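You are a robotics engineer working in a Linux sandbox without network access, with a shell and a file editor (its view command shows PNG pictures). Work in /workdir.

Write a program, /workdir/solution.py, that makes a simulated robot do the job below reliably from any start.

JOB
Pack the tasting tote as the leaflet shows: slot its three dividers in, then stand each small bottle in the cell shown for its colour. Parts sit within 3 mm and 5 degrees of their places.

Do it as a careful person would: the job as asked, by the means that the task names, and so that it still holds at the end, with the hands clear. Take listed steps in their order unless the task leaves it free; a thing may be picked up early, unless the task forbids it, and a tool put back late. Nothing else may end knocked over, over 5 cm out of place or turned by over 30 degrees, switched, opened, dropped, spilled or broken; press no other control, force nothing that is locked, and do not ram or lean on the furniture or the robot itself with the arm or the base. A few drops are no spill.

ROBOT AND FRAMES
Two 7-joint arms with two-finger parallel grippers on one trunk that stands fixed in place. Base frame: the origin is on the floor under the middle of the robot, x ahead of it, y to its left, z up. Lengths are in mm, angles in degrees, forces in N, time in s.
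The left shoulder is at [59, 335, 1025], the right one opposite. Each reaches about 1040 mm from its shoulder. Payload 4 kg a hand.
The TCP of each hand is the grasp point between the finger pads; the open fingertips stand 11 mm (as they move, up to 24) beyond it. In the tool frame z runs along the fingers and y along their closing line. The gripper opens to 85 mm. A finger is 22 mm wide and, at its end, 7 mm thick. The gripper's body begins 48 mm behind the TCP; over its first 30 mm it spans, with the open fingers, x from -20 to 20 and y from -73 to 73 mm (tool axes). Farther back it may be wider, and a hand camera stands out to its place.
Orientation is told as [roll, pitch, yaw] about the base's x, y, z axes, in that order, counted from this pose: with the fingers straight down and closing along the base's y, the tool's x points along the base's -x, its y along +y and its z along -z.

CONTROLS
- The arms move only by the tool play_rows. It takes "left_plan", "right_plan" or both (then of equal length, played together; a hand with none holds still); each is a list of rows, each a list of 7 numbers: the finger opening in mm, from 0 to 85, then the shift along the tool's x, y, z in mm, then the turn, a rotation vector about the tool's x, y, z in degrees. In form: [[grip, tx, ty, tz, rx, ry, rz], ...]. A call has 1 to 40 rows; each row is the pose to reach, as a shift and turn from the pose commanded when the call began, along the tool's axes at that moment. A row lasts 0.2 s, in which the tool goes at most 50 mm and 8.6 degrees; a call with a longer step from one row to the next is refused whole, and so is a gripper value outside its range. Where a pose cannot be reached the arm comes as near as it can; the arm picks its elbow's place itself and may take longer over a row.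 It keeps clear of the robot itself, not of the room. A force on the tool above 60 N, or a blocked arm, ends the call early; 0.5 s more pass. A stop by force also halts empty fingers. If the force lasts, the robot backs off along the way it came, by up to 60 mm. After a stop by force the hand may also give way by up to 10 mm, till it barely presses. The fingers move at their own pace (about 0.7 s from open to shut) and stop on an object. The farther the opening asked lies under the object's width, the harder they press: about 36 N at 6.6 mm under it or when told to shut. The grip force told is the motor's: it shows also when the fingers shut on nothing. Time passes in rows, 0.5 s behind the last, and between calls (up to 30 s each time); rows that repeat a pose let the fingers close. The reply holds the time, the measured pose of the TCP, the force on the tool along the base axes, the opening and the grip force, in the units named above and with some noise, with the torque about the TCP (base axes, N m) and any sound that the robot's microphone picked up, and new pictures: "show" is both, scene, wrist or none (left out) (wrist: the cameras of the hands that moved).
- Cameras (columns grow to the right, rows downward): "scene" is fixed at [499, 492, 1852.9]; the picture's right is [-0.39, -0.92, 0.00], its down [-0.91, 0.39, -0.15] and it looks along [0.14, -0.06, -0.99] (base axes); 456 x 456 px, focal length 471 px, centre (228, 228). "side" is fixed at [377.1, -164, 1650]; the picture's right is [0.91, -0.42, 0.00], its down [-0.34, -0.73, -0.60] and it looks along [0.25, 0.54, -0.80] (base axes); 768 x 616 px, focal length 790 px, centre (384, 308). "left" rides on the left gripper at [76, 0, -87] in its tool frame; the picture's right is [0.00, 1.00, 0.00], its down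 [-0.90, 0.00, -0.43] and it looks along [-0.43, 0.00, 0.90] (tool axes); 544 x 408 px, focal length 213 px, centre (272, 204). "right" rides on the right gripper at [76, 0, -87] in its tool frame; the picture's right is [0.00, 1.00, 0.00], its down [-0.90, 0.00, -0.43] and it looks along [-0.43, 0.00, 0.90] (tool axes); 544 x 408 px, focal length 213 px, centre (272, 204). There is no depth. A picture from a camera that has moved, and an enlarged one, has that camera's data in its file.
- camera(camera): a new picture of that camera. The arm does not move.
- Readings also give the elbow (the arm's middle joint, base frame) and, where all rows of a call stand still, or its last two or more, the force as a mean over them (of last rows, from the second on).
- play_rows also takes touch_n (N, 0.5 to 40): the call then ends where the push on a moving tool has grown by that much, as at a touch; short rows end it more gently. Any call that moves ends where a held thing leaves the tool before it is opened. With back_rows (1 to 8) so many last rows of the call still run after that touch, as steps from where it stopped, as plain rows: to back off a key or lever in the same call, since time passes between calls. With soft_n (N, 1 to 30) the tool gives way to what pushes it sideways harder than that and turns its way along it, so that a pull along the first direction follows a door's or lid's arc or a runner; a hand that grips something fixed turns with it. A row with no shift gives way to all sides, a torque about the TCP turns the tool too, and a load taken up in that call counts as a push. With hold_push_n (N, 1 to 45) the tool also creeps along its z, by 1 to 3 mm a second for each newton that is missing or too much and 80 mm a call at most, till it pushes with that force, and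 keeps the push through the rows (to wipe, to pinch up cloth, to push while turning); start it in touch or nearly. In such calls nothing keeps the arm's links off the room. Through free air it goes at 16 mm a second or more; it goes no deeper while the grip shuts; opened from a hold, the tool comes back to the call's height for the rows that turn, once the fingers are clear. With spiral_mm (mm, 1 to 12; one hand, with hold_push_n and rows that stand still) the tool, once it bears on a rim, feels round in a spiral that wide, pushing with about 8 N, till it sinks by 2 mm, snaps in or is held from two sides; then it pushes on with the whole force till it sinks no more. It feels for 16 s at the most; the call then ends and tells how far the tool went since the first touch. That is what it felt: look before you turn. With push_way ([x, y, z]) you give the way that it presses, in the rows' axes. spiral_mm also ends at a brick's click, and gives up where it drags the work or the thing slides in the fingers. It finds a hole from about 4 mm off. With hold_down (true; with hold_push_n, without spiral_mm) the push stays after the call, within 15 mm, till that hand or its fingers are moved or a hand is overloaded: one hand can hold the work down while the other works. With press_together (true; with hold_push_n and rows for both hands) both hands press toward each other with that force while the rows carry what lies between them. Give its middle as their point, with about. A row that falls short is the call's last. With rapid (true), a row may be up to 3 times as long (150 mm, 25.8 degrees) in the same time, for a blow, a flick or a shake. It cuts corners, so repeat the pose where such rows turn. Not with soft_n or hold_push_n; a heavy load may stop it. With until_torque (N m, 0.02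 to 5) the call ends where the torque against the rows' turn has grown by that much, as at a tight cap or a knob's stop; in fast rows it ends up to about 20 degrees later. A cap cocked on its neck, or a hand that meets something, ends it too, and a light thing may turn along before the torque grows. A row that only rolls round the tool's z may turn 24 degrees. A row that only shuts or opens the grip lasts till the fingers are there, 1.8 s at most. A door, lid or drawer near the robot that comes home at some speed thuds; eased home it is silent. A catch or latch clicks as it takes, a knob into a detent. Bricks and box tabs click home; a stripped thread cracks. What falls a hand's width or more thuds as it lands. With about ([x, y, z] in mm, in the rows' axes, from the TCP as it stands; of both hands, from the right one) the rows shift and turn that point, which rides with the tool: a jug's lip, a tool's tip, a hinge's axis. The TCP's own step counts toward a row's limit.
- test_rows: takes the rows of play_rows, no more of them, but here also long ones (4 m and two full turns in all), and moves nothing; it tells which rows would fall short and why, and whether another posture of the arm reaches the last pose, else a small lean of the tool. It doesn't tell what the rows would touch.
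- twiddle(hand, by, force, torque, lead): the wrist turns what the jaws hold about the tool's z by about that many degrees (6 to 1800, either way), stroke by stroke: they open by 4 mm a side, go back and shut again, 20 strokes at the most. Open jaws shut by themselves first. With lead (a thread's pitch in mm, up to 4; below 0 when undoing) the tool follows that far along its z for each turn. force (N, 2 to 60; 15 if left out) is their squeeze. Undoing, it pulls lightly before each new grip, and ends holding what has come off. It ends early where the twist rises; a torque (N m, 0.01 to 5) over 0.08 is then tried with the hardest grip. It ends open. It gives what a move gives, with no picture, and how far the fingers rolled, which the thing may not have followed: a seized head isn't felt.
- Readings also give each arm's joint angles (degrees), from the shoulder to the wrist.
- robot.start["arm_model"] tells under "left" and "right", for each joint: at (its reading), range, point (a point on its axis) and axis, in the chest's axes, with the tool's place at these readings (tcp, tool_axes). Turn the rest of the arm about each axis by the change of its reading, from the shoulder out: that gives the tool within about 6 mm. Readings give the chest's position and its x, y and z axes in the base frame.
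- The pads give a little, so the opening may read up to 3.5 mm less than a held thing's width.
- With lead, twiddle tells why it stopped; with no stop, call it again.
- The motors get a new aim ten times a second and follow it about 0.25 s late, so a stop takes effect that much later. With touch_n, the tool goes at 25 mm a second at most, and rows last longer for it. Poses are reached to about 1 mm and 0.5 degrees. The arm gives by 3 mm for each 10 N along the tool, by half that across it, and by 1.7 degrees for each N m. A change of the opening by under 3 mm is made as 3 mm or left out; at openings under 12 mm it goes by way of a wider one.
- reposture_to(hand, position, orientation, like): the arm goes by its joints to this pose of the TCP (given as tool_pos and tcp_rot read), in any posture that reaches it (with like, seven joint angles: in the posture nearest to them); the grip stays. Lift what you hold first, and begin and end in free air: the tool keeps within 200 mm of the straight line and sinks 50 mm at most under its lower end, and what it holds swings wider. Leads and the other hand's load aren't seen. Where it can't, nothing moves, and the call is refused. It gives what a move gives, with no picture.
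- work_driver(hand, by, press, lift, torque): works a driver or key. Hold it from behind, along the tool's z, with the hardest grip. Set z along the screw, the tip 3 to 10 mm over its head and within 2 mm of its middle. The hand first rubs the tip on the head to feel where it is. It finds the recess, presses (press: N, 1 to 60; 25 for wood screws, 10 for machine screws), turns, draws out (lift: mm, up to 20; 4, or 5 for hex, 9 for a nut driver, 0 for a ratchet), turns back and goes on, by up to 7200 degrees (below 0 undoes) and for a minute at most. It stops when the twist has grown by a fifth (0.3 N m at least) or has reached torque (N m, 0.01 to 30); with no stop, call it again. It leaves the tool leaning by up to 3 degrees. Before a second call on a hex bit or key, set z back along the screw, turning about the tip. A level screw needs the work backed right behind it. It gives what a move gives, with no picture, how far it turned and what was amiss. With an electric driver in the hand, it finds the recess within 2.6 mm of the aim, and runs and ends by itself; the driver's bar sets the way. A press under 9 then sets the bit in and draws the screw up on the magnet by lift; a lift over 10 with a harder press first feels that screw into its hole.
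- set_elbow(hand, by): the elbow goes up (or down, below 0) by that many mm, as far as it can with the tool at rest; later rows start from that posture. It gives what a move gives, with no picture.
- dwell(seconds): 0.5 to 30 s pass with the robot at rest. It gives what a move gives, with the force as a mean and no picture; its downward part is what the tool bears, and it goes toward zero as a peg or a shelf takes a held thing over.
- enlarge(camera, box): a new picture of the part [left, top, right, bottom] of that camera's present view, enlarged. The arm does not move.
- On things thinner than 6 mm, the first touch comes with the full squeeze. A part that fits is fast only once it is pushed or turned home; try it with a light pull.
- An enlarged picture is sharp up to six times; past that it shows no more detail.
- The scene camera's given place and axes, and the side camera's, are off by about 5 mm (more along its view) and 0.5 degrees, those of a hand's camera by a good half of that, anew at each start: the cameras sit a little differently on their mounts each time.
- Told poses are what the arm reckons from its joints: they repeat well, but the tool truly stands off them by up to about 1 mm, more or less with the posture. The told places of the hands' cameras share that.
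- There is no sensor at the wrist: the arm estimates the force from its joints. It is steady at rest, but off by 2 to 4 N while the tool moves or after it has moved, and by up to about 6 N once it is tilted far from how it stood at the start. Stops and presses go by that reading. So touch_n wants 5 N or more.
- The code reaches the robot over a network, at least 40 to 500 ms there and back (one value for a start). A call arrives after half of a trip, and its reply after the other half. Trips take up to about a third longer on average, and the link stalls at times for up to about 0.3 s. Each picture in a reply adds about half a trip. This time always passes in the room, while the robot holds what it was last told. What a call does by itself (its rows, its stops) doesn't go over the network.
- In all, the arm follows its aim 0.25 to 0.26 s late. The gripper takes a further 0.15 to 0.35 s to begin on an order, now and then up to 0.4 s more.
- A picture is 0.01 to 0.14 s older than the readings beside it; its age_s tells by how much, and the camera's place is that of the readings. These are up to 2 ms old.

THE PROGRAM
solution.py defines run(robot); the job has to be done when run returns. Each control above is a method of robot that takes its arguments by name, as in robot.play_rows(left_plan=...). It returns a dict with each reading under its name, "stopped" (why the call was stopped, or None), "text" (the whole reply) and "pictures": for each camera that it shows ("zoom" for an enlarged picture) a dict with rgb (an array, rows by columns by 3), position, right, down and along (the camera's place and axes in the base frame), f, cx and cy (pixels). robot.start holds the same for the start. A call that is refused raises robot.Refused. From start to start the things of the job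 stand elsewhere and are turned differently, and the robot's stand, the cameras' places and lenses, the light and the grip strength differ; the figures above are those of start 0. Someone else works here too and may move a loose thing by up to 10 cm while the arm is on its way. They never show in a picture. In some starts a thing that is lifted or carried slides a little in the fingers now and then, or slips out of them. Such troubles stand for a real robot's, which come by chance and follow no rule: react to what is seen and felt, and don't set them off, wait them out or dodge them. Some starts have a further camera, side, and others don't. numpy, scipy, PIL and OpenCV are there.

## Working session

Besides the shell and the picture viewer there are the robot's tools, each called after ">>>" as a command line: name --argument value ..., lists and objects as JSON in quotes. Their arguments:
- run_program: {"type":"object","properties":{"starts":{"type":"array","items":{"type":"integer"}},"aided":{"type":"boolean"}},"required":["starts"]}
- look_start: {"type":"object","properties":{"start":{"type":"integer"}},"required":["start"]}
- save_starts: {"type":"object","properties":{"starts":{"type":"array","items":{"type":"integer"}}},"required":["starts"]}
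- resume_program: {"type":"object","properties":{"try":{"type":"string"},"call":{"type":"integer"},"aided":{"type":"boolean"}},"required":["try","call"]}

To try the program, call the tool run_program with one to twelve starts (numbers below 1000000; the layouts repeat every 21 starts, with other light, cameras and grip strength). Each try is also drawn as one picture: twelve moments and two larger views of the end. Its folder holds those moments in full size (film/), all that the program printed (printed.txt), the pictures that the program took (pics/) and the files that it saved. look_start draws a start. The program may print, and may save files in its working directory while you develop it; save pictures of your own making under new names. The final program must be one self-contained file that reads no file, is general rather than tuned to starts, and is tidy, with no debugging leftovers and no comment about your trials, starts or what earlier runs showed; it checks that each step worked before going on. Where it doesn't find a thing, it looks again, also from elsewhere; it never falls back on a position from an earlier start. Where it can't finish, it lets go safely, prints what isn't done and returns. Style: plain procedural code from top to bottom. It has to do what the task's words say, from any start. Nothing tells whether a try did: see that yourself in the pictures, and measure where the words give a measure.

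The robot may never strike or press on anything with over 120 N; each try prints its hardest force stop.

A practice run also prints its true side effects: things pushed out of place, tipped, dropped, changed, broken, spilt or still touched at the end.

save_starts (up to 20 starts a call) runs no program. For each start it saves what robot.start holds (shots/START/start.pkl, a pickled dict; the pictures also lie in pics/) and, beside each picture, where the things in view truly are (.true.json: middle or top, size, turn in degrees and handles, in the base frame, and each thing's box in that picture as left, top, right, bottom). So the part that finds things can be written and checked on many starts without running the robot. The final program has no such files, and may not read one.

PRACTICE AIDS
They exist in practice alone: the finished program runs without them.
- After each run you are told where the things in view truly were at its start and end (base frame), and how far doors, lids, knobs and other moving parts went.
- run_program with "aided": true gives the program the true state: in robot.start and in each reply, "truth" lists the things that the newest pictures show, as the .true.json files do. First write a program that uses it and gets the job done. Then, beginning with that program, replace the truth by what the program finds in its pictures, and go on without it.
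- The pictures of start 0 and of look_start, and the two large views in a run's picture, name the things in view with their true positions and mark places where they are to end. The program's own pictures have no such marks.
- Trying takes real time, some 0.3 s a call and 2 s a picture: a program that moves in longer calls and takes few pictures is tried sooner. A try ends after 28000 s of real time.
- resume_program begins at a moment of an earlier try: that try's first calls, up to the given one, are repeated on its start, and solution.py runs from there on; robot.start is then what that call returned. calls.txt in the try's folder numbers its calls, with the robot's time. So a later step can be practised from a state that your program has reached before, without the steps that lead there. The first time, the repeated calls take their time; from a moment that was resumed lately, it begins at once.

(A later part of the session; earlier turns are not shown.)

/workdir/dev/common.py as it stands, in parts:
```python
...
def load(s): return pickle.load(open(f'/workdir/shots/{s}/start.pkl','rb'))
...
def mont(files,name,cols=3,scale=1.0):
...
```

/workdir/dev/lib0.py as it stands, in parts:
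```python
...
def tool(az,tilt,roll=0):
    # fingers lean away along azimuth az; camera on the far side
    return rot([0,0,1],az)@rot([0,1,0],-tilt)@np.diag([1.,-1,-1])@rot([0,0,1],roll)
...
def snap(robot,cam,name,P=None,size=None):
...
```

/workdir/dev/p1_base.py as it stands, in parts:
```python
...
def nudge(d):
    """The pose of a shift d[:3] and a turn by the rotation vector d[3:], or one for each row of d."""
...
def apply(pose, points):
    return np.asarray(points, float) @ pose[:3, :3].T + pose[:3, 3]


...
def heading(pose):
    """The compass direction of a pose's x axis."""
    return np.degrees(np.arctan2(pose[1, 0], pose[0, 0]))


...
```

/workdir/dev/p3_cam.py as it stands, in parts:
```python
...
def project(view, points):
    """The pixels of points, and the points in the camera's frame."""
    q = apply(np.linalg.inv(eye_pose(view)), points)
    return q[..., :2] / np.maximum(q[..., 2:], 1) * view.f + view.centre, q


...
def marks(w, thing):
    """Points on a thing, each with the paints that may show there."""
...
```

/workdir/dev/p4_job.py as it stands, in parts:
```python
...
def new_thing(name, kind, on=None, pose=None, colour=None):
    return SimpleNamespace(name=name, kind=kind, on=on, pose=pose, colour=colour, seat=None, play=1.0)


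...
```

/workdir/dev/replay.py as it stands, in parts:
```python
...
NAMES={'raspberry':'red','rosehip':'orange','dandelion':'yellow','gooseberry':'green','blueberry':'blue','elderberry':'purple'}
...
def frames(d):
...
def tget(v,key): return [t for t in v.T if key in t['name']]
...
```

```bash
cd /workdir; cat dev/p4_job.py; cat dev/recorder.py
```

```text
# ---------------------------------------------------------------- looking round

def find(w, views, thing):
    """Search for a thing that stands on the table, near its last place if it has one. Returns (score, pose)."""
    step = 7 if thing.kind == "bottle" else 12
    xs, ys = np.arange(*X_RANGE, step), np.arange(*Y_RANGE, step)
    yaws = {"bottle": [0], "tote": range(0, 180, 12), "stand": range(0, 360, 15)}[thing.kind]
    if thing.pose is not None:
        xs, ys = xs[abs(xs - thing.pose[0, 3]) < 130], ys[abs(ys - thing.pose[1, 3]) < 130]
        yaws = [0] if thing.kind == "bottle" else heading(thing.pose) + np.arange(-36, 37, 12)
    spread = (4, 4, 0, 0, 0, 0) if thing.kind == "bottle" else (6, 6, 0, 0, 0, 5)
    return search(views, marks(w, thing), pose_grid(xs, ys, TABLE, yaws), spread)


def visible(w, view, thing):
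    """The share of a thing's marks that the view shows."""
    points = apply(where(thing), np.vstack([points for points, _ in marks(w, thing)]))
    others = [t for t in [w.tote, w.stand] + w.parts if t is not thing and t.on is not thing and t.pose is not None]
    obstacles = [solid for t in others for solid in solids(t.kind, where(t))]
    unseen = hidden(eye_pose(view)[:3, 3], points, obstacles, view.fingers)
    return (inside(view, project(view, points)[0]) & ~unseen).mean()


def follow(w, views, things):
    """Find again those things in view that no longer stand where they stood."""
    for thing in things:
        if thing.on is None and thing.pose is not None and max(visible(w, view, thing) for view in views) > 0.55:
            present = likeness(views, marks(w, thing), thing.pose[None])[0]
            score, pose = find(w, views, thing)
            if score > max(0.6, present + 0.13):
                trace("moved", thing, present, score, offset(thing.pose, pose))
                thing.pose = pose


def read_leaflet(view):
    """The two rows of colours in the leaflet's plan, back row first, or None if they are not all in view."""
    dark = (paint(view, ["dark"]) > 0.5).astype(np.uint8)
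    contours, tree = cv2.findContours(dark, cv2.RETR_CCOMP, cv2.CHAIN_APPROX_NONE)
    discs = {colour: [] for colour in COLOURS}
    for k, contour in enumerate(contours):
        (u, v), radius = cv2.minEnclosingCircle(contour)
        if tree[0, k, 3] >= 0 and radius > 3 and cv2.contourArea(contour) > 1.5 * radius ** 2:
            spot = ring(radius / 3, 0)[None, :, :2] + (u, v)
            shares = [sample(paint(view, [colour]), spot).mean() for colour in COLOURS]
            if max(shares) > 0.5:
                discs[COLOURS[np.argmax(shares)]].append((u, v, COLOURS[np.argmax(shares)]))
    grid = np.array([(1, across, down) for down in range(2) for across in range(3)])
    for chosen in product(*discs.values()):
        chosen = sorted(chosen, key=lambda disc: disc[0])
        pairs = [sorted(chosen[k:k + 2], key=lambda disc: disc[1]) for k in (0, 2, 4)]
        rows = list(zip(*pairs))
        pixels = np.array([disc[:2] for row in rows for disc in row])
        fit = np.linalg.lstsq(grid, pixels, rcond=None)[0]
        if np.abs(grid @ fit - pixels).max() < 0.15 * np.linalg.det(fit[1:]) / np.linalg.norm(fit[1]):
            return [[disc[2] for disc in row] for row in rows]
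    return None


def label_side(w, views):
    """-1 or 1: the long wall of the tote, along its y, that bears the label. 0 if neither wall is seen."""
    vote = 0.0
    for view, side in product(views, (-1, 1)):
        points = apply(w.tote.pose, [(x, side * (TOTE_Y + 1), z) for x in range(-40, 41, 10) for z in (40, 44, 48)])
        eye, (pixels, _) = eye_pose(view)[:3, 3], project(view, points)
        seen = inside(view, pixels) & ~hidden(eye, points, surroundings(w), view.fingers)
        if seen.any():
            height = np.linalg.norm(pixels[2] - pixels[0])
            vote += side * height * seen.mean() * (0.35 - sample(paint(view, ["wood"]), pixels[None, seen]).mean())
    return int(np.sign(vote)) if abs(vote) > 0.3 else 0


def calibrate(w):
    """Learn how both cameras sit on their hands, from the tote seen from several sides. Returns the views."""
    radial = bearing(SHOULDER, w.tote.pose[:3, 3])
    views, matches = [], []
    for turn in (70, 0, -70):
        travel(w, frame(*w.tote.pose[:2, 3], 0, radial + turn) @ hand_pose((-170, 0, SAFE_HEIGHT), 0, 35))
        views.append(look(w, w.left, bounds(w.tote, 30)))
        rough = w.tote.pose
        if measure(w, views[-1:], w.tote, (12, 12, 7, 0, 0, 3)) < 0.6:
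            w.tote.pose = rough
            return None
        matches += edge_matches(w, views[-1:], w.tote, [w.tote])
        w.tote.pose = frame(*w.tote.pose[:2, 3], TABLE, heading(w.tote.pose))
    w.left.mount, before = np.eye(4), w.left.mount
    if adjust(w.tote, matches, (8, 8, 0.5, 0, 0, 4), [w.left]) < 0.7:
        w.left.mount = before
        return None
    views.append(look(w, w.right, bounds(w.tote, 30)))
    known = w.tote.pose
    share = measure(w, views[-1:], w.tote, (9, 9, 7, 0, 0, 1))
    matches = edge_matches(w, views[-1:], w.tote, [w.tote])
    w.tote.pose = known
    return views if share > 0.5 and adjust(w.tote, matches, np.zeros(6), [w.right]) > 0.6 else None


def survey(w):
    """Find all things, read the leaflet, and give each part its seat."""
    unwind(w, w.right, np.array([540.0, -350, 1300]), 70, 75)
    balance(look(w, w.right))
    unwind(w, w.left, np.array([560.0, 600, 1150]), 0, 20)
    views = [look(w, w.left)]
    missing = [w.tote, w.stand] + [part for part in w.parts if part.kind == "bottle"]
    for k, (x, y, lean) in enumerate([(560, 330, 22), (560, 60, 25), (650, 150, 35), (520, 400, 10), (600, 680, 30)]):
        travel(w, hand_pose((x, y, 1150), 0, lean))
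        views.append(look(w, w.left))
        if k == 0:
            balance(views[-1])
            continue
        for thing in missing:
            score, pose = find(w, views, thing)
            thing.pose = pose if score > 0.58 else None
        missing = [thing for thing in missing if thing.pose is None]
        if not missing:
            break
    else:
        raise Trouble("not found: " + ", ".join(thing.name for thing in missing))

    for y in (180, 330, 50, 480):
        travel(w, hand_pose((660, y, 1110), 0, 42))
        rows = read_leaflet(look(w, w.left, [(x, y + side, z) for x, z in ((880, 750), (1100, 900))
                                             for side in (-200, 200)]))
        if rows:
            break
    else:
        raise Trouble("the plan on the leaflet cannot be read")

    for _ in range(3):
        views = calibrate(w)
        side = label_side(w, views) if views else 0
        if side:
            break
        follow(w, [look(w, w.left), look(w, w.right)], [w.tote])
    else:
        raise Trouble("the tote and its label cannot be made out")
    if side > 0:
        w.tote.pose = w.tote.pose @ frame(yaw=180)

    def farthest_first(seats):
        return sorted(seats, key=lambda seat: -np.linalg.norm((w.tote.pose @ seat[0])[:2, 3] - SHOULDER[:2]))

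    shorts = farthest_first([(frame(s * PITCH / 2, 0, TOTE_FLOOR, 90), None) for s in (-1, 1)])
    for part, (seat, _) in zip(w.parts, shorts + [(frame(z=TOTE_FLOOR), None)]):
        part.seat = seat
    bottles = {part.colour: part for part in w.parts[3:]}
    del w.parts[3:]
    for r, row in enumerate(rows):
        cells = [(frame((c - 1) * PITCH, (0.5 - r) * PITCH, TOTE_FLOOR), colour) for c, colour in enumerate(row)]
        for seat, colour in farthest_first(cells):
            bottles[colour].seat = seat
            w.parts.append(bottles[colour])


# ---------------------------------------------------------------- handling the parts

def measure_standing(w, views, part):
    """Measure a part that waits to be taken, and first what it stands in. Returns whether it is there."""
    base = part.on or part
    before = base.pose, part.pose
    if part.on is None:
        share = measure(w, views, part, (10, 10, 0, 0, 0, 0))
    else:
        pieces = [base] + [p for p in w.parts if p.on is base and base is w.stand]
        share = measure(w, views, base, (8, 8, 0, 0, 0, 3), pieces)
        spread = (3, 3, 0, 0, 0, 0) if part.kind == "bottle" else (part.play, 0.5, 0, 2.5, 0, 0)
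        share = min(share, measure(w, views, part, spread))
    trace("standing", part, share)
    if share < 0.45:
        base.pose, part.pose = before
    return share >= 0.45


def hold(w, part, pose):
    """Note that the left fingers now hold a part that has this pose."""
    middle = np.linalg.inv(pose) @ w.left.pose[:, 3]
    w.grip.kind, w.grip.pose = part.kind, np.linalg.inv(w.left.pose) @ pose @ frame(*middle[:3])
    part.on, part.pose = w.grip, frame(-middle[0], 0, -middle[2])


def holding(w, part):
    low, high = (20, 30) if part.kind == "bottle" else (1.5, 7)
    return low < w.left.width < high


def take(w, part):
    """Go to a part, look at it closely and grip it. Returns the plan, or None if it is not in the fingers."""
    for _ in range(4):
        plan = plan_part(w, part)
        if plan is None:
            pull_tote(w)
            continue
        travel(w, plan.take[-1])
        planned = where(part)
        views = [look(w, w.left)]
        follow(w, views, [w.tote, w.stand] + w.parts)
        if np.linalg.norm(where(part)[:3, 3] - planned[:3, 3]) < 12:
            break
    else:
        raise Trouble(f"there is no way to take the {part.name} and set it in")
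    opening = OPENING[part.kind]
    if not measure_standing(w, views, part):
        return None
    plan = plan_part(w, part) or plan
    way = plan.take[0] @ np.linalg.inv(plan.grasp)
    must_move(w, plan.take[:1:-1], max(opening, 36))
    views = [look(w, w.left, bounds(part.on or part, 20))]
    if not measure_standing(w, views, part):
        return None
    way = nearest_way(part.kind, where(part), way)
    if part.kind != "bottle":
        top = apply(way, plan.grasp[:3, 3])
        way = frame(*top, heading(way)) @ frame(*-plan.grasp[:3, 3])
    goal = way @ plan.grasp
    must_move(w, [raised(goal, 40)], opening)
    if move(w, [goal], opening, 5, touch_n=9) and w.left.pose[2, 3] > goal[2, 3] + 4:
        trace("descent blocked", part)
        return None
    set_grip(w, 0)
    if not holding(w, part):
        trace("no grip", part)
        set_grip(w, opening)
        return None
    hold(w, part, way)
    return plan


def hover_pose(w, part, seat):
    """The tool's pose with the part above its seat, a divider turned so that the right camera sees its face."""
    in_hand = w.grip.pose @ part.pose
    obstacles = surroundings(w, without=part)
    balls = np.vstack([hand_balls(w.left.width), placed(in_hand, part_balls(part.kind))])
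    sight = bearing(w.right.pose[:3, 3], seat[:3, 3])
    best, least = None, np.inf
    for turns in ([0],) if part.kind == "bottle" else ((0, 15, 30, 45), (-15, -30, -45)):
        for turn in turns:
            above = raised(seat, entry_height(part.kind) - 8 + HEADROOM) @ frame(yaw=turn) @ np.linalg.inv(in_hand)
            pose = within_reach(above)
            if turn and clearance(placed(pose, balls), obstacles) < 12:
                break
            cost = (max(0, 45 - abs(wrap(heading(pose) - sight, 180))) + strain(pose) + 0.1 * abs(turn)
                    + 0.3 * np.linalg.norm(pose[:3, 3] - above[:3, 3]))
            if cost < least:
                best, least = pose, cost
    return best


def measure_tote(w, part):
    """Look at the tote and a part in or over it with both cameras, and measure the tote. Returns the views."""
    around = np.vstack([bounds(w.tote, 14), bounds(part, 8)])
    views = [look(w, w.left, around), look(w, w.right, around)]
    before = w.tote.pose
    share = measure(w, views, w.tote, (6, 6, 0, 0, 0, 3))
    trace("tote", part, share)
    if share < 0.65:
        w.tote.pose = before
        follow(w, [look(w, w.left), look(w, w.right, bounds(w.tote, 130))], [w.tote])
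        around = np.vstack([bounds(w.tote, 25), bounds(part, 8)])
        views = [look(w, w.left, around), look(w, w.right, around)]
        if measure(w, views, w.tote, (16, 16, 0, 0, 0, 7)) < 0.55:
            raise Trouble("the tote cannot be made out")
    adjust(w.tote, edge_matches(w, views, w.tote, [w.tote]), (1, 1, 0, 0, 0, 0.5), [w.right], 0.2)
    return views


def put(w, part, plan):
    """Carry the held part to its seat, lower it in and let go. Returns False if it is lost on the way."""
    way = plan.put[0] @ np.linalg.inv(plan.grasp)
    if move(w, [raised(w.left.aim, 30)], 0, 10) or not holding(w, part):
        return False
    for attempt in range(6):
        seat = nearest_way(part.kind, w.tote.pose @ part.seat, way)
        if move(w, carry_path(w, part, w.left.aim, hover_pose(w, part, seat)), 0, 35) or not holding(w, part):
            return False
        views = measure_tote(w, part)
        planned, seat = seat, nearest_way(part.kind, w.tote.pose @ part.seat, way)
        if np.linalg.norm(seat[:3, 3] - planned[:3, 3]) > 10:
            continue
        before = w.grip.pose
        share = measure(w, views, w.grip, (3, 0.7, 11, 0.4, 3, 0), [part])
        trace("held", part, share, offset(before, w.grip.pose))
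        if share < 0.45:
            w.grip.pose = before
        goal = seat @ np.linalg.inv(w.grip.pose @ part.pose)
        entry = entry_height(part.kind)
        above = within_reach(raised(goal, max(entry, w.left.aim[2, 3] - goal[2, 3])))
        if move(w, [above, raised(goal, entry)], 0, 15) or not holding(w, part):
            return False
        stopped = move(w, [raised(goal, -3)], 0, 5, touch_n=8)
        if not holding(w, part):
            return False
        gap = w.left.pose[2, 3] - goal[2, 3]
        trace("inserted", part, gap, stopped)
        if gap < 16:
            set_grip(w, RELEASE[part.kind])
            part.on, part.pose = w.tote, part.seat
            must_move(w, [within_reach(raised(w.left.aim, 45))], RELEASE[part.kind], 20)
            return True
        if move(w, [raised(w.left.aim, entry - gap)], 0, 10) or not holding(w, part):
            return False
    raise Trouble(f"the {part.name} does not go in")


def seated(w, part):
    """Look whether a part stands in its seat."""
    travel(w, raised(w.left.aim, max(0, SAFE_HEIGHT + 20 - w.left.aim[2, 3])))
    views = measure_tote(w, part)
    share = measure(w, views, part, (3, 3, 12, 0, 0, 0) if part.kind == "bottle" else (1, 1, 12, 1, 0, 0))
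    error = offset(part.seat, part.pose)
    trace("seated", part, share, error)
    part.pose = part.seat
    return share > 0.4 and abs(error[2]) < 4


def pull_tote(w):
    raise Trouble("out of reach")


def find_again(w, part):
    note(w, w.robot.dwell(seconds=2))
    raise Trouble("lost")


def pack(w, part):
    for _ in range(5):
        plan = take(w, part)
        if plan and put(w, part, plan):
            seated(w, part)
            return
        find_again(w, part)
    raise Trouble(f"the {part.name} does not stay in the fingers")


def let_go(w):
    """Set down what the left hand holds, and lift the hand clear."""
    if any(part.on is w.grip and holding(w, part) for part in w.parts):
        move(w, [raised(w.left.aim, TABLE + 80 - w.left.aim[2, 3])], 0, 5, touch_n=7)
        set_grip(w, w.left.width + 14)
    rise(w, w.left.width)


def new_thing(name, kind, on=None, pose=None, colour=None):
    return SimpleNamespace(name=name, kind=kind, on=on, pose=pose, colour=colour, seat=None, play=1.0)


def run(robot):
    w = SimpleNamespace(robot=robot, tote=new_thing("tote", "tote"), stand=new_thing("divider stand", "stand"))
    w.left, w.right = (SimpleNamespace(name=name, on=None, mount=np.eye(4)) for name in ("left", "right"))
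    note(w, robot.start)
    for hand in (w.left, w.right):
        hand.aim = hand.pose
        hand.camera = np.linalg.inv(hand.pose) @ camera_pose(robot.start["pictures"][hand.name])
    w.grip = new_thing("grip", None, on=w.left)
    w.parts = [new_thing(kind + " divider", kind, w.stand, frame(0, slot * STAND_PITCH, STAND_FLOOR) @ nudge([0, 0, 0, -2, 0, 0]))
               for slot, kind in ((-1, "short"), (0, "short"), (1, "long"))]
    w.parts += [new_thing(colour + " bottle", "bottle", colour=colour) for colour in COLOURS]
    done = 0
    try:
        survey(w)
        for part in w.parts:
            pack(w, part)
            done += 1
        print("The tote is packed.")
    except (Trouble, robot.Refused) as trouble:
        print(f"Stopped, because {trouble}. Not packed: {', '.join(part.name for part in w.parts[done:])}.")
    let_go(w)


import inspect as _inspect, pickle as _pickle, traceback as _tb
_TRACE = []
_REC = []
def _snap(w):
    out = {}
    for k, t in enumerate([w.tote, w.stand] + w.parts):
        out[(t.name, k if t.kind == 'short' else 0)] = (None if t.pose is None else where(t), getattr(t.on, 'name', None), t.seat)
    return dict(things=out, mounts=(w.left.mount, w.right.mount), gains=(getattr(w.left, 'gain', None), getattr(w.right, 'gain', None)))
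def trace(label, part, *values):
    w = _inspect.stack(0)[1].frame.f_locals.get('w')
    _TRACE.append(dict(call=len(_REC[0].log) - 1, label=label, part=getattr(part, 'name', None), values=values, world=_snap(w) if w else None))
class _Recorder:
    def __init__(self, robot):
        self._r = robot; self.Refused = robot.Refused; self.start = robot.start; self.log = []; self.last = robot.start
        self._add('start', {}, robot.start, '')
    def _add(self, name, kw, reply, tag):
        r = dict(reply)
        if 'pictures' in r:
            r['pictures'] = {k: {**p, 'rgb': cv2.imencode('.png', np.ascontiguousarray(p['rgb']))[1]} for k, p in r['pictures'].items()}
        self.log.append(dict(name=name, kw=kw, r=r, tag=tag))
    def save(self):
        _pickle.dump(self.log, open('rec.pkl', 'wb')); _pickle.dump(_TRACE, open('trace.pkl', 'wb'))
    def __getattr__(self, name):
        f = getattr(self._r, name)
        def call(**kw):
            tag = '<'.join(fr.function for fr in _inspect.stack(0)[1:6])
            reply = f(**kw); self.last = reply
            self._add(name, kw, reply, tag)
            return reply
        return call
_run = run
def run(robot):
    rec = _Recorder(robot); _REC.append(rec)
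    try:
        _run(rec)
    except Exception:
        print(_tb.format_exc()[-700:])
    finally:
        rec.save()
```

```bash
cd /workdir; cat dev/score.py dev/tr.py dev/replay.py dev/common.py dev/build.sh; ls runs; ls runs/012* | head -30
```

```text
"""score aided dev runs from recorded truth; usage: score.py run..."""
from replay import *
PLAN=[['purple','green','red'],['yellow','blue','orange']]
def known_truth(L):
    known={}; out=[]
    for e in L:
        T=e['r'].get('truth',[])
        for n in {t['name'] for t in T}:
            ts=[t for t in T if t['name']==n]
            if n=='short divider' and len(ts)==1 and len(known.get(n,[]))==2:
                ts=ts+[max(known[n],key=lambda k:np.linalg.norm(np.array(k['centre'])-ts[0]['centre']))]
            known[n]=ts
        out.append([t for ts in known.values() for t in ts])
    return out
def judge(T):
    P=tpose([t for t in T if 'tote' in t['name']][0])@frame(y=.5); worst=0; bad=[]
    for t in T:
        c=apply(np.linalg.inv(P),t['centre']); a=0
        if t['name']=='short divider': e=c-(np.sign(c[0])*28.5,0,58); a=wrap(t['yaw']-heading(P)-90,180)
        elif t['name']=='long divider': e=c-(0,0,69); a=wrap(t['yaw']-heading(P),180)
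        elif 'bottle' in t['name']:
            col=NAMES[t['name'].split()[1]]; r=int(col in PLAN[1]); e=c-((PLAN[r].index(col)-1)*57,28.5-57*r,100.3)
        else: continue
        n=np.linalg.norm(e)
        if n>3 or abs(a)>5 or t['tilt']>5: bad.append((t['name'],e.round(1).tolist(),t['tilt']))
        else: worst=max(worst,n)
    return worst,bad
if __name__=='__main__':
  for d in runs(*map(int,sys.argv[1:])):
    L=pickle.load(open(d+'/rec.pkl','rb')); TR=pickle.load(open(d+'/trace.pkl','rb')); K=known_truth(L)
    out=d.split('start')[1]
    if K[-1]:
        worst,bad=judge(K[-1]); out+=f' worst {worst:.1f} '+(f'BAD {len(bad)} {bad[0]}' if bad else 'ok')
    for lab in ('standing','tote','held','seated'):
        v=[t['values'][0] for t in TR if t['label']==lab]
        if v: out+=f' {lab[:4]} {min(v):.2f}'
    out+=' slid '+str([round(-t['values'][1][2]) for t in TR if t['label']=='held' and abs(t['values'][1][2])>2])
    print(out)
    for t in TR:
        if t['label'] not in('standing','tote','held','seated','inserted','moved') or (t['label']=='inserted' and abs(t['values'][0])>2.5) or (t['label']=='moved' and np.linalg.norm(t['values'][2][:2])>15) or (t['label']=='seated' and np.abs(t['values'][1][:3]).max()>2.5):
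            print('    ',t['call'],t['label'],t['part'],*[round(float(v),2) if isinstance(v,(float,np.floating)) else v.round(1) if isinstance(v,np.ndarray) else v for v in t['values']])
    for i,e in enumerate(L):
        st=e['r'].get('stopped')
        if st and 'touch' not in st: print('    ',i,'STOP',st[:70],e['tag'].split('<')[1:3],e['r'].get('left_tool_pos'))
import pickle,sys,glob,numpy as np
np.set_printoptions(suppress=True,precision=1,linewidth=160)
d=glob.glob(f'/workdir/runs/{int(sys.argv[1]):03d}_start{sys.argv[2]}')[0]
for t in pickle.load(open(d+'/trace.pkl','rb')):
    if len(sys.argv)>3 and not any(k in t['label'] or k in (t['part'] or '') for k in sys.argv[3:]): continue
    print(t['call'],t['label'],t['part'],*[round(float(v),2) if isinstance(v,(float,np.floating)) else v for v in t['values']])
from common import *
import time,sys
exec(open('p1_base.py').read()+open('p3_cam.py').read())
NAMES={'raspberry':'red','rosehip':'orange','dandelion':'yellow','gooseberry':'green','blueberry':'blue','elderberry':'purple'}
def tpose(t): return frame(t['centre'][0],t['centre'][1],t['centre'][2]-t['size'][2]/2,t['yaw'])
def rnote(w,r):
    for n,h in w.hands.items():
        if n+'_tool_pos' in r:
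            h.pose=frame(*r[n+'_tool_pos']); h.pose[:3,:3]=Rotation.from_euler('xyz',r[n+'_tcp_rot'],degrees=True).as_matrix()@np.diag([-1.,1,-1]); h.width=r[n+'_grip_width']
def new_world():
    w=SimpleNamespace(hands={n:SimpleNamespace(name=n,on=None,mount=np.eye(4)) for n in('left','right')})
    w.tote=SimpleNamespace(kind='tote',pose=None,on=None); w.stand=SimpleNamespace(kind='stand',pose=None,on=None); w.parts=[]
    w.left,w.right=w.hands["left"],w.hands["right"]; w.grip=SimpleNamespace(name="grip",kind=None,on=w.left,pose=None)
    return w
NOM=nudge([76,0,-87,0,0,0]); NOM[:3,:3]=Rotation.from_matrix(np.array([[0,1,0],[-.9035,0,-.4287],[-.4287,0,.9035]]).T).as_matrix()
np.set_printoptions(suppress=True,linewidth=170)
def frames(d):
    L=rec(d); w=new_world(); out=[]; known={}
    for i,e in enumerate(L):
        rnote(w,e['r'])
        if i==0:
            for n,h in w.hands.items(): h.camera=NOM if os.environ.get('NOM') else np.linalg.inv(h.pose)@camera_pose(e['r']['pictures'][n])
        T=e['r'].get('truth',[])
        for n in {t['name'] for t in T}:
            ts=[t for t in T if t['name']==n]
            if n=='short divider' and len(ts)==1 and len(known.get(n,[]))==2:
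                ts=ts+[max(known[n],key=lambda k:np.linalg.norm(np.array(k['centre'])-ts[0]['centre']))]
            known[n]=ts
        if e['name'] in('camera','enlarge') and e['kw']['camera'] in w.hands:
            v=make_view(w,w.hands[e["kw"]["camera"]],list(e['r']['pictures'].values())[0]); v.i=i; v.T=[t for ts in known.values() for t in ts]; v.tag=e['tag']; v.full=e['name']=='camera'; v.tool=w.hands['left'].pose; v.width=w.hands['left'].width
            out.append(v)
    return L,w,out
def tget(v,key): return [t for t in v.T if key in t['name']]
def draw(w,v,things,matches=(),s=1):
    im=cv2.resize(v.rgb.astype(np.uint8),None,fx=s,fy=s,interpolation=cv2.INTER_CUBIC)
    for t in things:
        f=scan(w,v,t,[t],1)
        if f:
            for u in project(v,apply(where(t),f.points))[0]: cv2.circle(im,tuple(((u+.5)*s-.5).round().astype(int).tolist()),0 if s<2 else 1,(0,255,255),-1)
    return im
import pickle, json, numpy as np, cv2, glob, os
from PIL import Image
def load(s): return pickle.load(open(f'/workdir/shots/{s}/start.pkl','rb'))
def truth(s):
    T={}
    for f in glob.glob(f'/workdir/shots/{s}/pics/*.true.json'):
        for t in json.load(open(f))['things']:
            T[(t['name'],tuple(t['centre']))]=t
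    return list(T.values())
def save(name,img): Image.fromarray(np.asarray(img).astype(np.uint8)).save('/workdir/dev/'+name)
def mont(files,name,cols=3,scale=1.0):
    ims=[cv2.imread(f)[...,::-1] if isinstance(f,str) else f for f in files]
    h=max(i.shape[0] for i in ims); w=max(i.shape[1] for i in ims)
    out=[]
    for f,i in zip(files,ims):
        o=np.zeros((h,w,3),np.uint8); o[:i.shape[0],:i.shape[1]]=i
        if scale!=1: o=cv2.resize(o,None,fx=scale,fy=scale,interpolation=cv2.INTER_AREA if scale<1 else cv2.INTER_CUBIC)
        if isinstance(f,str): cv2.putText(o,os.path.basename(f)[:-4],(5,18),0,0.6,(255,0,255),1)
        out.append(o)
    while len(out)%cols: out.append(np.zeros_like(out[0]))
    save(name,np.vstack([np.hstack(out[i:i+cols]) for i in range(0,len(out),cols)]))
def rec(run):
    d=glob.glob(f'/workdir/runs/{run:03d}_*')[0] if isinstance(run,int) else run
    L=pickle.load(open(d+'/rec.pkl','rb'))
    for e in L:
        for p in e['r'].get('pictures',{}).values(): p['rgb']=cv2.imdecode(p['rgb'],-1)
    return L
def runs(*nums): return sorted(sum([glob.glob(f'/workdir/runs/{a:03d}_*') for a in nums],[]),key=lambda d:int(d.split('start')[1]))
def pics(L): return [(i,e['kw']['camera'],list(e['r']['pictures'].values())[0]) for i,e in enumerate(L) if e['name'] in('camera','enlarge')]
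cd /workdir/dev
(cat p1_base.py; echo; cat p2_move.py p3_cam.py p4_job.py; [ -f p5_extra.py ] && [ "$1" = x ] && cat p5_extra.py; cat recorder.py) > ../solution.py
python -m pyflakes ../solution.py 2>/dev/null; python -c "import ast;ast.parse(open('/workdir/solution.py').read())"; wc -l ../solution.py
003_start0
004_start0
005_start0
006_start0
007_start0
008_start1
009_start2
009_start3
009_start4
009_start5
009_start6
009_start7
009_start8
009_start9
010_start10
010_start11
010_start12
010_start14
010_start15
010_start16
010_start17
010_start18
010_start19
010_start20
010_start21
010_start22
011_start3
011_start6
012_start42
012_start43
012_start44
012_start46
012_start47
012_start49
012_start50
012_start51
012_start52
012_start53
012_start54
012_start56
runs/012_start42:
calls.txt
film
film.png
pics
printed.txt
rec.pkl
solution.py
trace.pkl

runs/012_start43:
calls.txt
film
film.png
pics
printed.txt
rec.pkl
solution.py
trace.pkl

runs/012_start44:
calls.txt
film
film.png
pics
printed.txt
rec.pkl
solution.py
trace.pkl
```

```bash
cd /workdir/dev; python score.py 12 | grep -v "force on the tool changed"; for s in 42 43 46 47 50 51 52 53 54 56; do echo == $s; cat ../runs/012_start$s/printed.txt | head -3; done
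```

```text
42 worst 2.2 BAD 2 ('small blueberry bottle', [83.3, -164.0, -8.3], 0) stan 0.08 tote 0.90 held 0.74 seat 0.79 slid []
     96 moved orange bottle 0.36 0.73 [ 8.5 96.9  0.   0.   0.   0. ]
     153 moved orange bottle 0.28 0.66 [-126.    30.2    0.     0.     0.     0. ]
43 worst 2.7 BAD 2 ('small blueberry bottle', [169.2, 295.9, -8.3], 0) stan 0.45 tote 0.89 held 0.62 seat 0.81 slid []
     45 moved orange bottle 0.51 0.78 [-22.1 -63.1   0.    0.    0.    0. ]
     159 moved blue bottle 0.23 0.69 [-69.5 -36.3   0.    0.    0.    0. ]
     161 moved blue bottle 0.13 0.64 [-124.3  -74.2    0.     0.     0.     0. ]
44 worst 2.3 ok stan 0.50 tote 0.87 held 0.67 seat 0.79 slid []
46 worst 2.6 BAD 4 ('small dandelion bottle', [239.6, -92.6, -8.3], 0) stan 0.47 tote 0.74 held 0.75 seat 0.78 slid []
     135 moved yellow bottle 0.27 0.71 [-81.8   2.2   0.    0.    0.    0. ]
     137 moved yellow bottle 0.23 0.63 [-111.9   97.7    0.     0.     0.     0. ]
     139 moved yellow bottle 0.07 0.62 [-100.5 -116.9    0.     0.     0.     0. ]
     141 moved yellow bottle 0.08 0.69 [-119.5  122.5    0.     0.     0.     0. ]
47 worst 2.1 BAD 2 ('small blueberry bottle', [-132.8, 237.8, -8.3], 0) stan 0.34 tote 0.87 held 0.72 seat 0.74 slid [6]
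49 worst 2.1 BAD 1 ('small raspberry bottle', [-2.1, -2.5, -0.3], 0) stan 0.56 tote 0.96 held 0.76 seat 0.80 slid []
     154 moved blue bottle 0.54 0.72 [-81.9 -47.3   0.    0.    0.    0. ]
     156 moved blue bottle 0.27 0.8 [85.9 43.3  0.   0.   0.   0. ]
50 worst 1.2 BAD 2 ('small blueberry bottle', [143.4, -121.7, -66.3], 83) stan 0.09 tote 0.87 held 0.80 seat 0.80 slid []
     154 moved blue bottle 0.21 0.71 [-79.6  20.6   0.    0.    0.    0. ]
     156 moved blue bottle 0.07 0.63 [-130.1   17.4    0.     0.     0.     0. ]
51 worst 2.3 BAD 4 ('small dandelion bottle', [-452.3, -59.8, -8.3], 0) stan 0.30 tote 0.80 held 0.56 seat 0.75 slid []
     131 seated green bottle 0.75 [ 1.1 -3.1 -0.4 -0.   0.  -0. ]
52 worst 0.0 BAD 9 ('short divider', [79.1, -174.9, 0.0], 2) slid []
53 worst 0.8 BAD 5 ('small dandelion bottle', [506.7, -166.2, -8.3], 0) stan 0.57 tote 0.91 held 0.54 seat 0.80 slid [-6]
54 worst 1.1 BAD 7 ('long divider', [260.5, 97.0, 0.0], 3) stan 0.37 tote 0.99 held 0.73 seat 0.82 slid []
56 worst 2.1 BAD 2 ('small dandelion bottle', [69.4, -247.7, -8.3], 0) stan 0.39 tote 0.85 held 0.79 seat 0.82 slid []
     78 moved green bottle 0.65 0.83 [-35.3  28.5   0.    0.    0.    0. ]
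     97 moved green bottle 0.08 0.82 [ 44.2 -32.7   0.    0.    0.    0. ]
     156 moved blue bottle 0.28 0.77 [-67.7 -57.4   0.    0.    0.    0. ]
     158 moved blue bottle 0.25 0.69 [-142.8  -85.7    0.     0.     0.     0. ]
== 42
Stopped, because lost. Not packed: orange bottle, blue bottle.
== 43
Stopped, because out of reach. Not packed: blue bottle, orange bottle.
== 46
Stopped, because there is no way to take the yellow bottle and set it in. Not packed: yellow bottle, blue bottle, orange bottle.
== 47
Stopped, because lost. Not packed: blue bottle, orange bottle.
== 50
Stopped, because lost. Not packed: blue bottle, orange bottle.
== 51
Stopped, because lost. Not packed: orange bottle, blue bottle, yellow bottle.
== 52
Stopped, because the arm was stopped on its way: the pose is out of reach. Not packed: short divider, short divider, long divider, red bottle, orange bottle, yellow bottle, green bottle, blue bottle, purple bottle.
== 53
Stopped, because the green bottle does not go in. Not packed: green bottle, purple bottle, orange bottle, blue bottle, yellow bottle.
== 54
Stopped, because lost. Not packed: long divider, red bottle, green bottle, purple bottle, orange bottle, blue bottle, yellow bottle.
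== 56
Stopped, because lost. Not packed: blue bottle, yellow bottle.
```

```bash
cd /workdir/dev; cat > snap.py <<'EOF'
from replay import *
from score import known_truth
exec(open('p2_move.py').read()+open('p4_job.py').read())
def trace(*a): pass
def load_run(n,s):
    d=glob.glob(f'/workdir/runs/{n:03d}_start{s}')[0]
    L,w,views=frames(d); TR=pickle.load(open(d+'/trace.pkl','rb'))
    return L,w,views,TR
def set_world(w,snap):
    w.parts=[]
    for (name,k),(pose,on,seat) in snap['things'].items():
        if name=='tote': w.tote=new_thing(name,'tote',pose=pose); continue
        if name=='divider stand': w.stand=new_thing(name,'stand',pose=pose); continue
        kind='bottle' if 'bottle' in name else name.split()[0]
        t=new_thing(name,kind,colour=name.split()[0] if kind=='bottle' else None); t.seat=seat
        t.on={'tote':w.tote,'divider stand':w.stand}.get(on); t.pose=pose if t.on is None else np.linalg.inv(t.on.pose)@pose
        w.parts.append(t)
    w.left.mount,w.right.mount=snap['mounts']; w.left.gain,w.right.gain=snap['gains']
def part(w,name): return [p for p in w.parts if name in p.name][0]
INV={v:k for k,v in NAMES.items()}
def dots(im,v,pts,col,s=1):
    for u in project(v,pts)[0]: cv2.circle(im,tuple(((u+.5)*s-.5).round().astype(int).tolist()),1,col,-1)
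EOF
cat > t1.py <<'EOF'
from snap import *
ims=[]
for s in (42,43,46,49,50,56):
    L,w,views,TR=load_run(12,s)
    for t in TR:
        if t['label']=='moved' and np.linalg.norm(t['values'][2][:2])>15:
            set_world(w,t['world']); v=[v for v in views if v.i<=t['call']][-1]; p=part(w,t['part'])
            tt=tget(v,INV[p.colour])[0]
            print(s,t['call'],p.name,'believed',p.pose[:2,3].round(),'true',tt['centre'],tt['tilt'],'new',(p.pose@nudge(t['values'][2]))[:2,3].round(), 'hand',v.tool[:3,3].round(), round(heading(v.tool)))
            im=v.rgb.astype(np.uint8).copy()
            for pts,_ in marks(w,p):
                dots(im,v,apply(p.pose,pts),(0,255,255)); dots(im,v,apply(p.pose@nudge(t['values'][2]),pts),(255,0,255))
            cv2.putText(im,f'{s} {t["call"]} {p.name}',(5,20),0,.6,(255,255,0),1); ims.append(im)
mont([ims[i] for i in (0,1,2,3,5,9,11,13,15)],'m.png',3)
EOF
python t1.py
```

```text
42 96 orange bottle believed [969. 455.] true [564.0, 157.0, 832.0] 0 new [977. 552.] hand [ 745.  216. 1005.] -10
42 153 orange bottle believed [977. 552.] true [560.0, 179.0, 832.0] 0 new [851. 582.] hand [ 975.  552. 1004.] 13
43 45 orange bottle believed [617. 442.] true [612.0, 442.0, 832.0] 0 new [595. 379.] hand [ 600.  685. 1004.] 30
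43 159 blue bottle believed [972. 494.] true [549.0, 215.0, 832.0] 0 new [902. 458.] hand [ 970.  494. 1005.] -5
43 161 blue bottle believed [902. 458.] true [549.0, 215.0, 832.0] 0 new [778. 383.] hand [ 900.  457. 1005.] 8
46 135 yellow bottle believed [994.  48.] true [567.0, 189.0, 832.0] 0 new [913.  50.] hand [ 988.   50. 1005.] -32
46 137 yellow bottle believed [913.  50.] true [567.0, 189.0, 832.0] 0 new [801. 148.] hand [ 911.   50. 1004.] -19
46 139 yellow bottle believed [801. 148.] true [567.0, 189.0, 832.0] 0 new [700.  31.] hand [ 799.  148. 1005.] -14
46 141 yellow bottle believed [700.  31.] true [567.0, 189.0, 832.0] 0 new [581. 154.] hand [ 698.   31. 1006.] 19
49 154 blue bottle believed [551. 208.] true [556.0, 203.0, 832.0] 0 new [469. 160.] hand [ 550.  209. 1005.] -44
49 156 blue bottle believed [469. 160.] true [556.0, 203.0, 832.0] 0 new [555. 204.] hand [ 468.  163. 1005.] -68
50 154 blue bottle believed [976. 609.] true [565.0, 413.0, 774.0] 83 new [896. 630.] hand [ 974.  609. 1005.] 17
50 156 blue bottle believed [896. 630.] true [565.0, 413.0, 774.0] 83 new [766. 647.] hand [ 894.  629. 1005.] 20
56 78 green bottle believed [577.  18.] true [583.0, 16.0, 832.0] 0 new [542.  46.] hand [ 674.  -65. 1005.] -33
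56 97 green bottle believed [542.  46.] true [583.0, 16.0, 832.0] 0 new [586.  13.] hand [ 540.   47. 1006.] -31
56 156 blue bottle believed [984. 587.] true [505.0, 196.0, 832.0] 0 new [916. 529.] hand [ 983.  586. 1006.] 15
56 158 blue bottle believed [916. 529.] true [505.0, 196.0, 832.0] 0 new [773. 443.] hand [ 914.  528. 1005.] 13
```

View /workdir/dev/m.png

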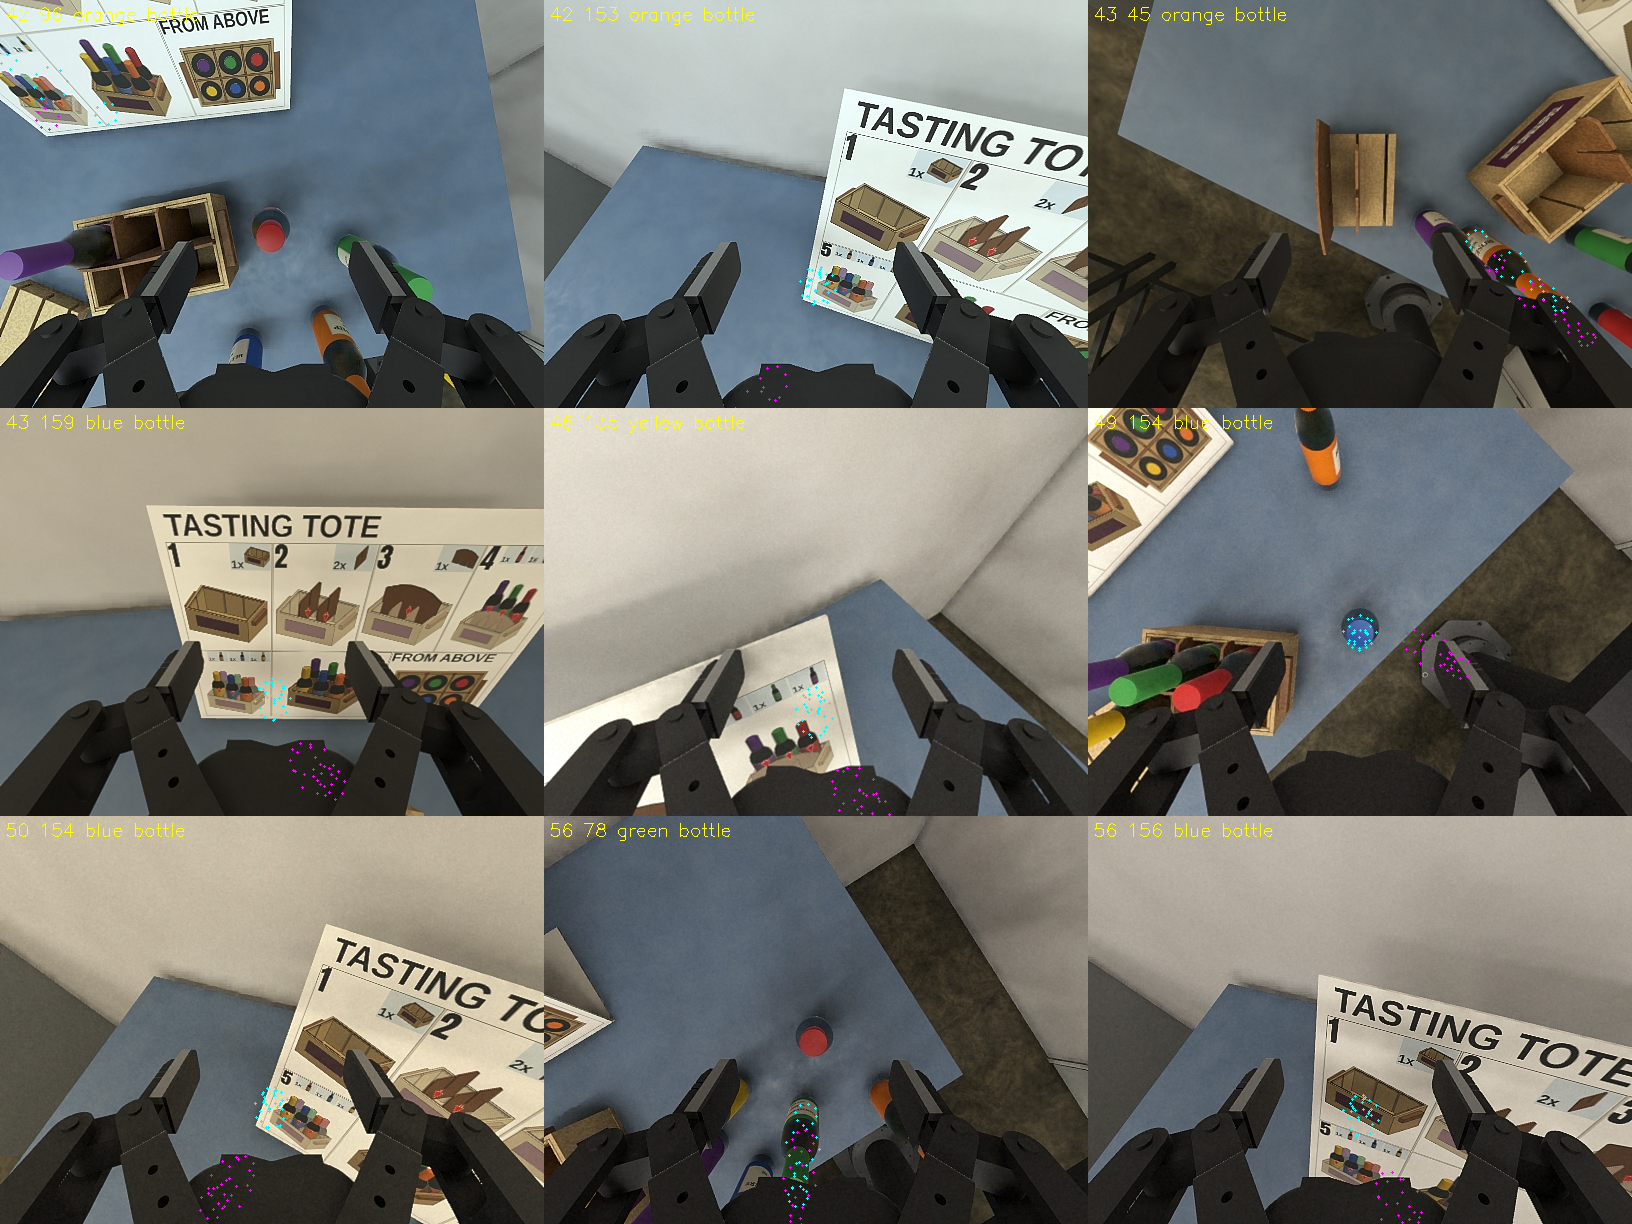

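```bash
cd /workdir/dev; cat > t2.py <<'EOF'
from snap import *
ims=[]
for s in (42,50,56):
    L,w,views,TR=load_run(12,s)
    set_world(w,TR[0]['world'])
    vs=[v for v in views if 'survey' in v.tag.split('<')[:3] and 'calibrate' not in v.tag and v.full]
    print(s,[(v.i,v.hand.name) for v in vs])
    for v in vs[:4]:
        im=v.rgb.astype(np.uint8).copy(); im[v.free==0]=im[v.free==0]//2+np.uint8([60,0,0])
        ims.append(im)
mont(ims,'m.png',4,0.9)
EOF
python t2.py
```

```text
42 [(2, 'right'), (5, 'left'), (7, 'left'), (9, 'left')]
50 [(3, 'right'), (6, 'left'), (8, 'left'), (10, 'left')]
56 [(3, 'right'), (6, 'left'), (8, 'left'), (10, 'left')]
```

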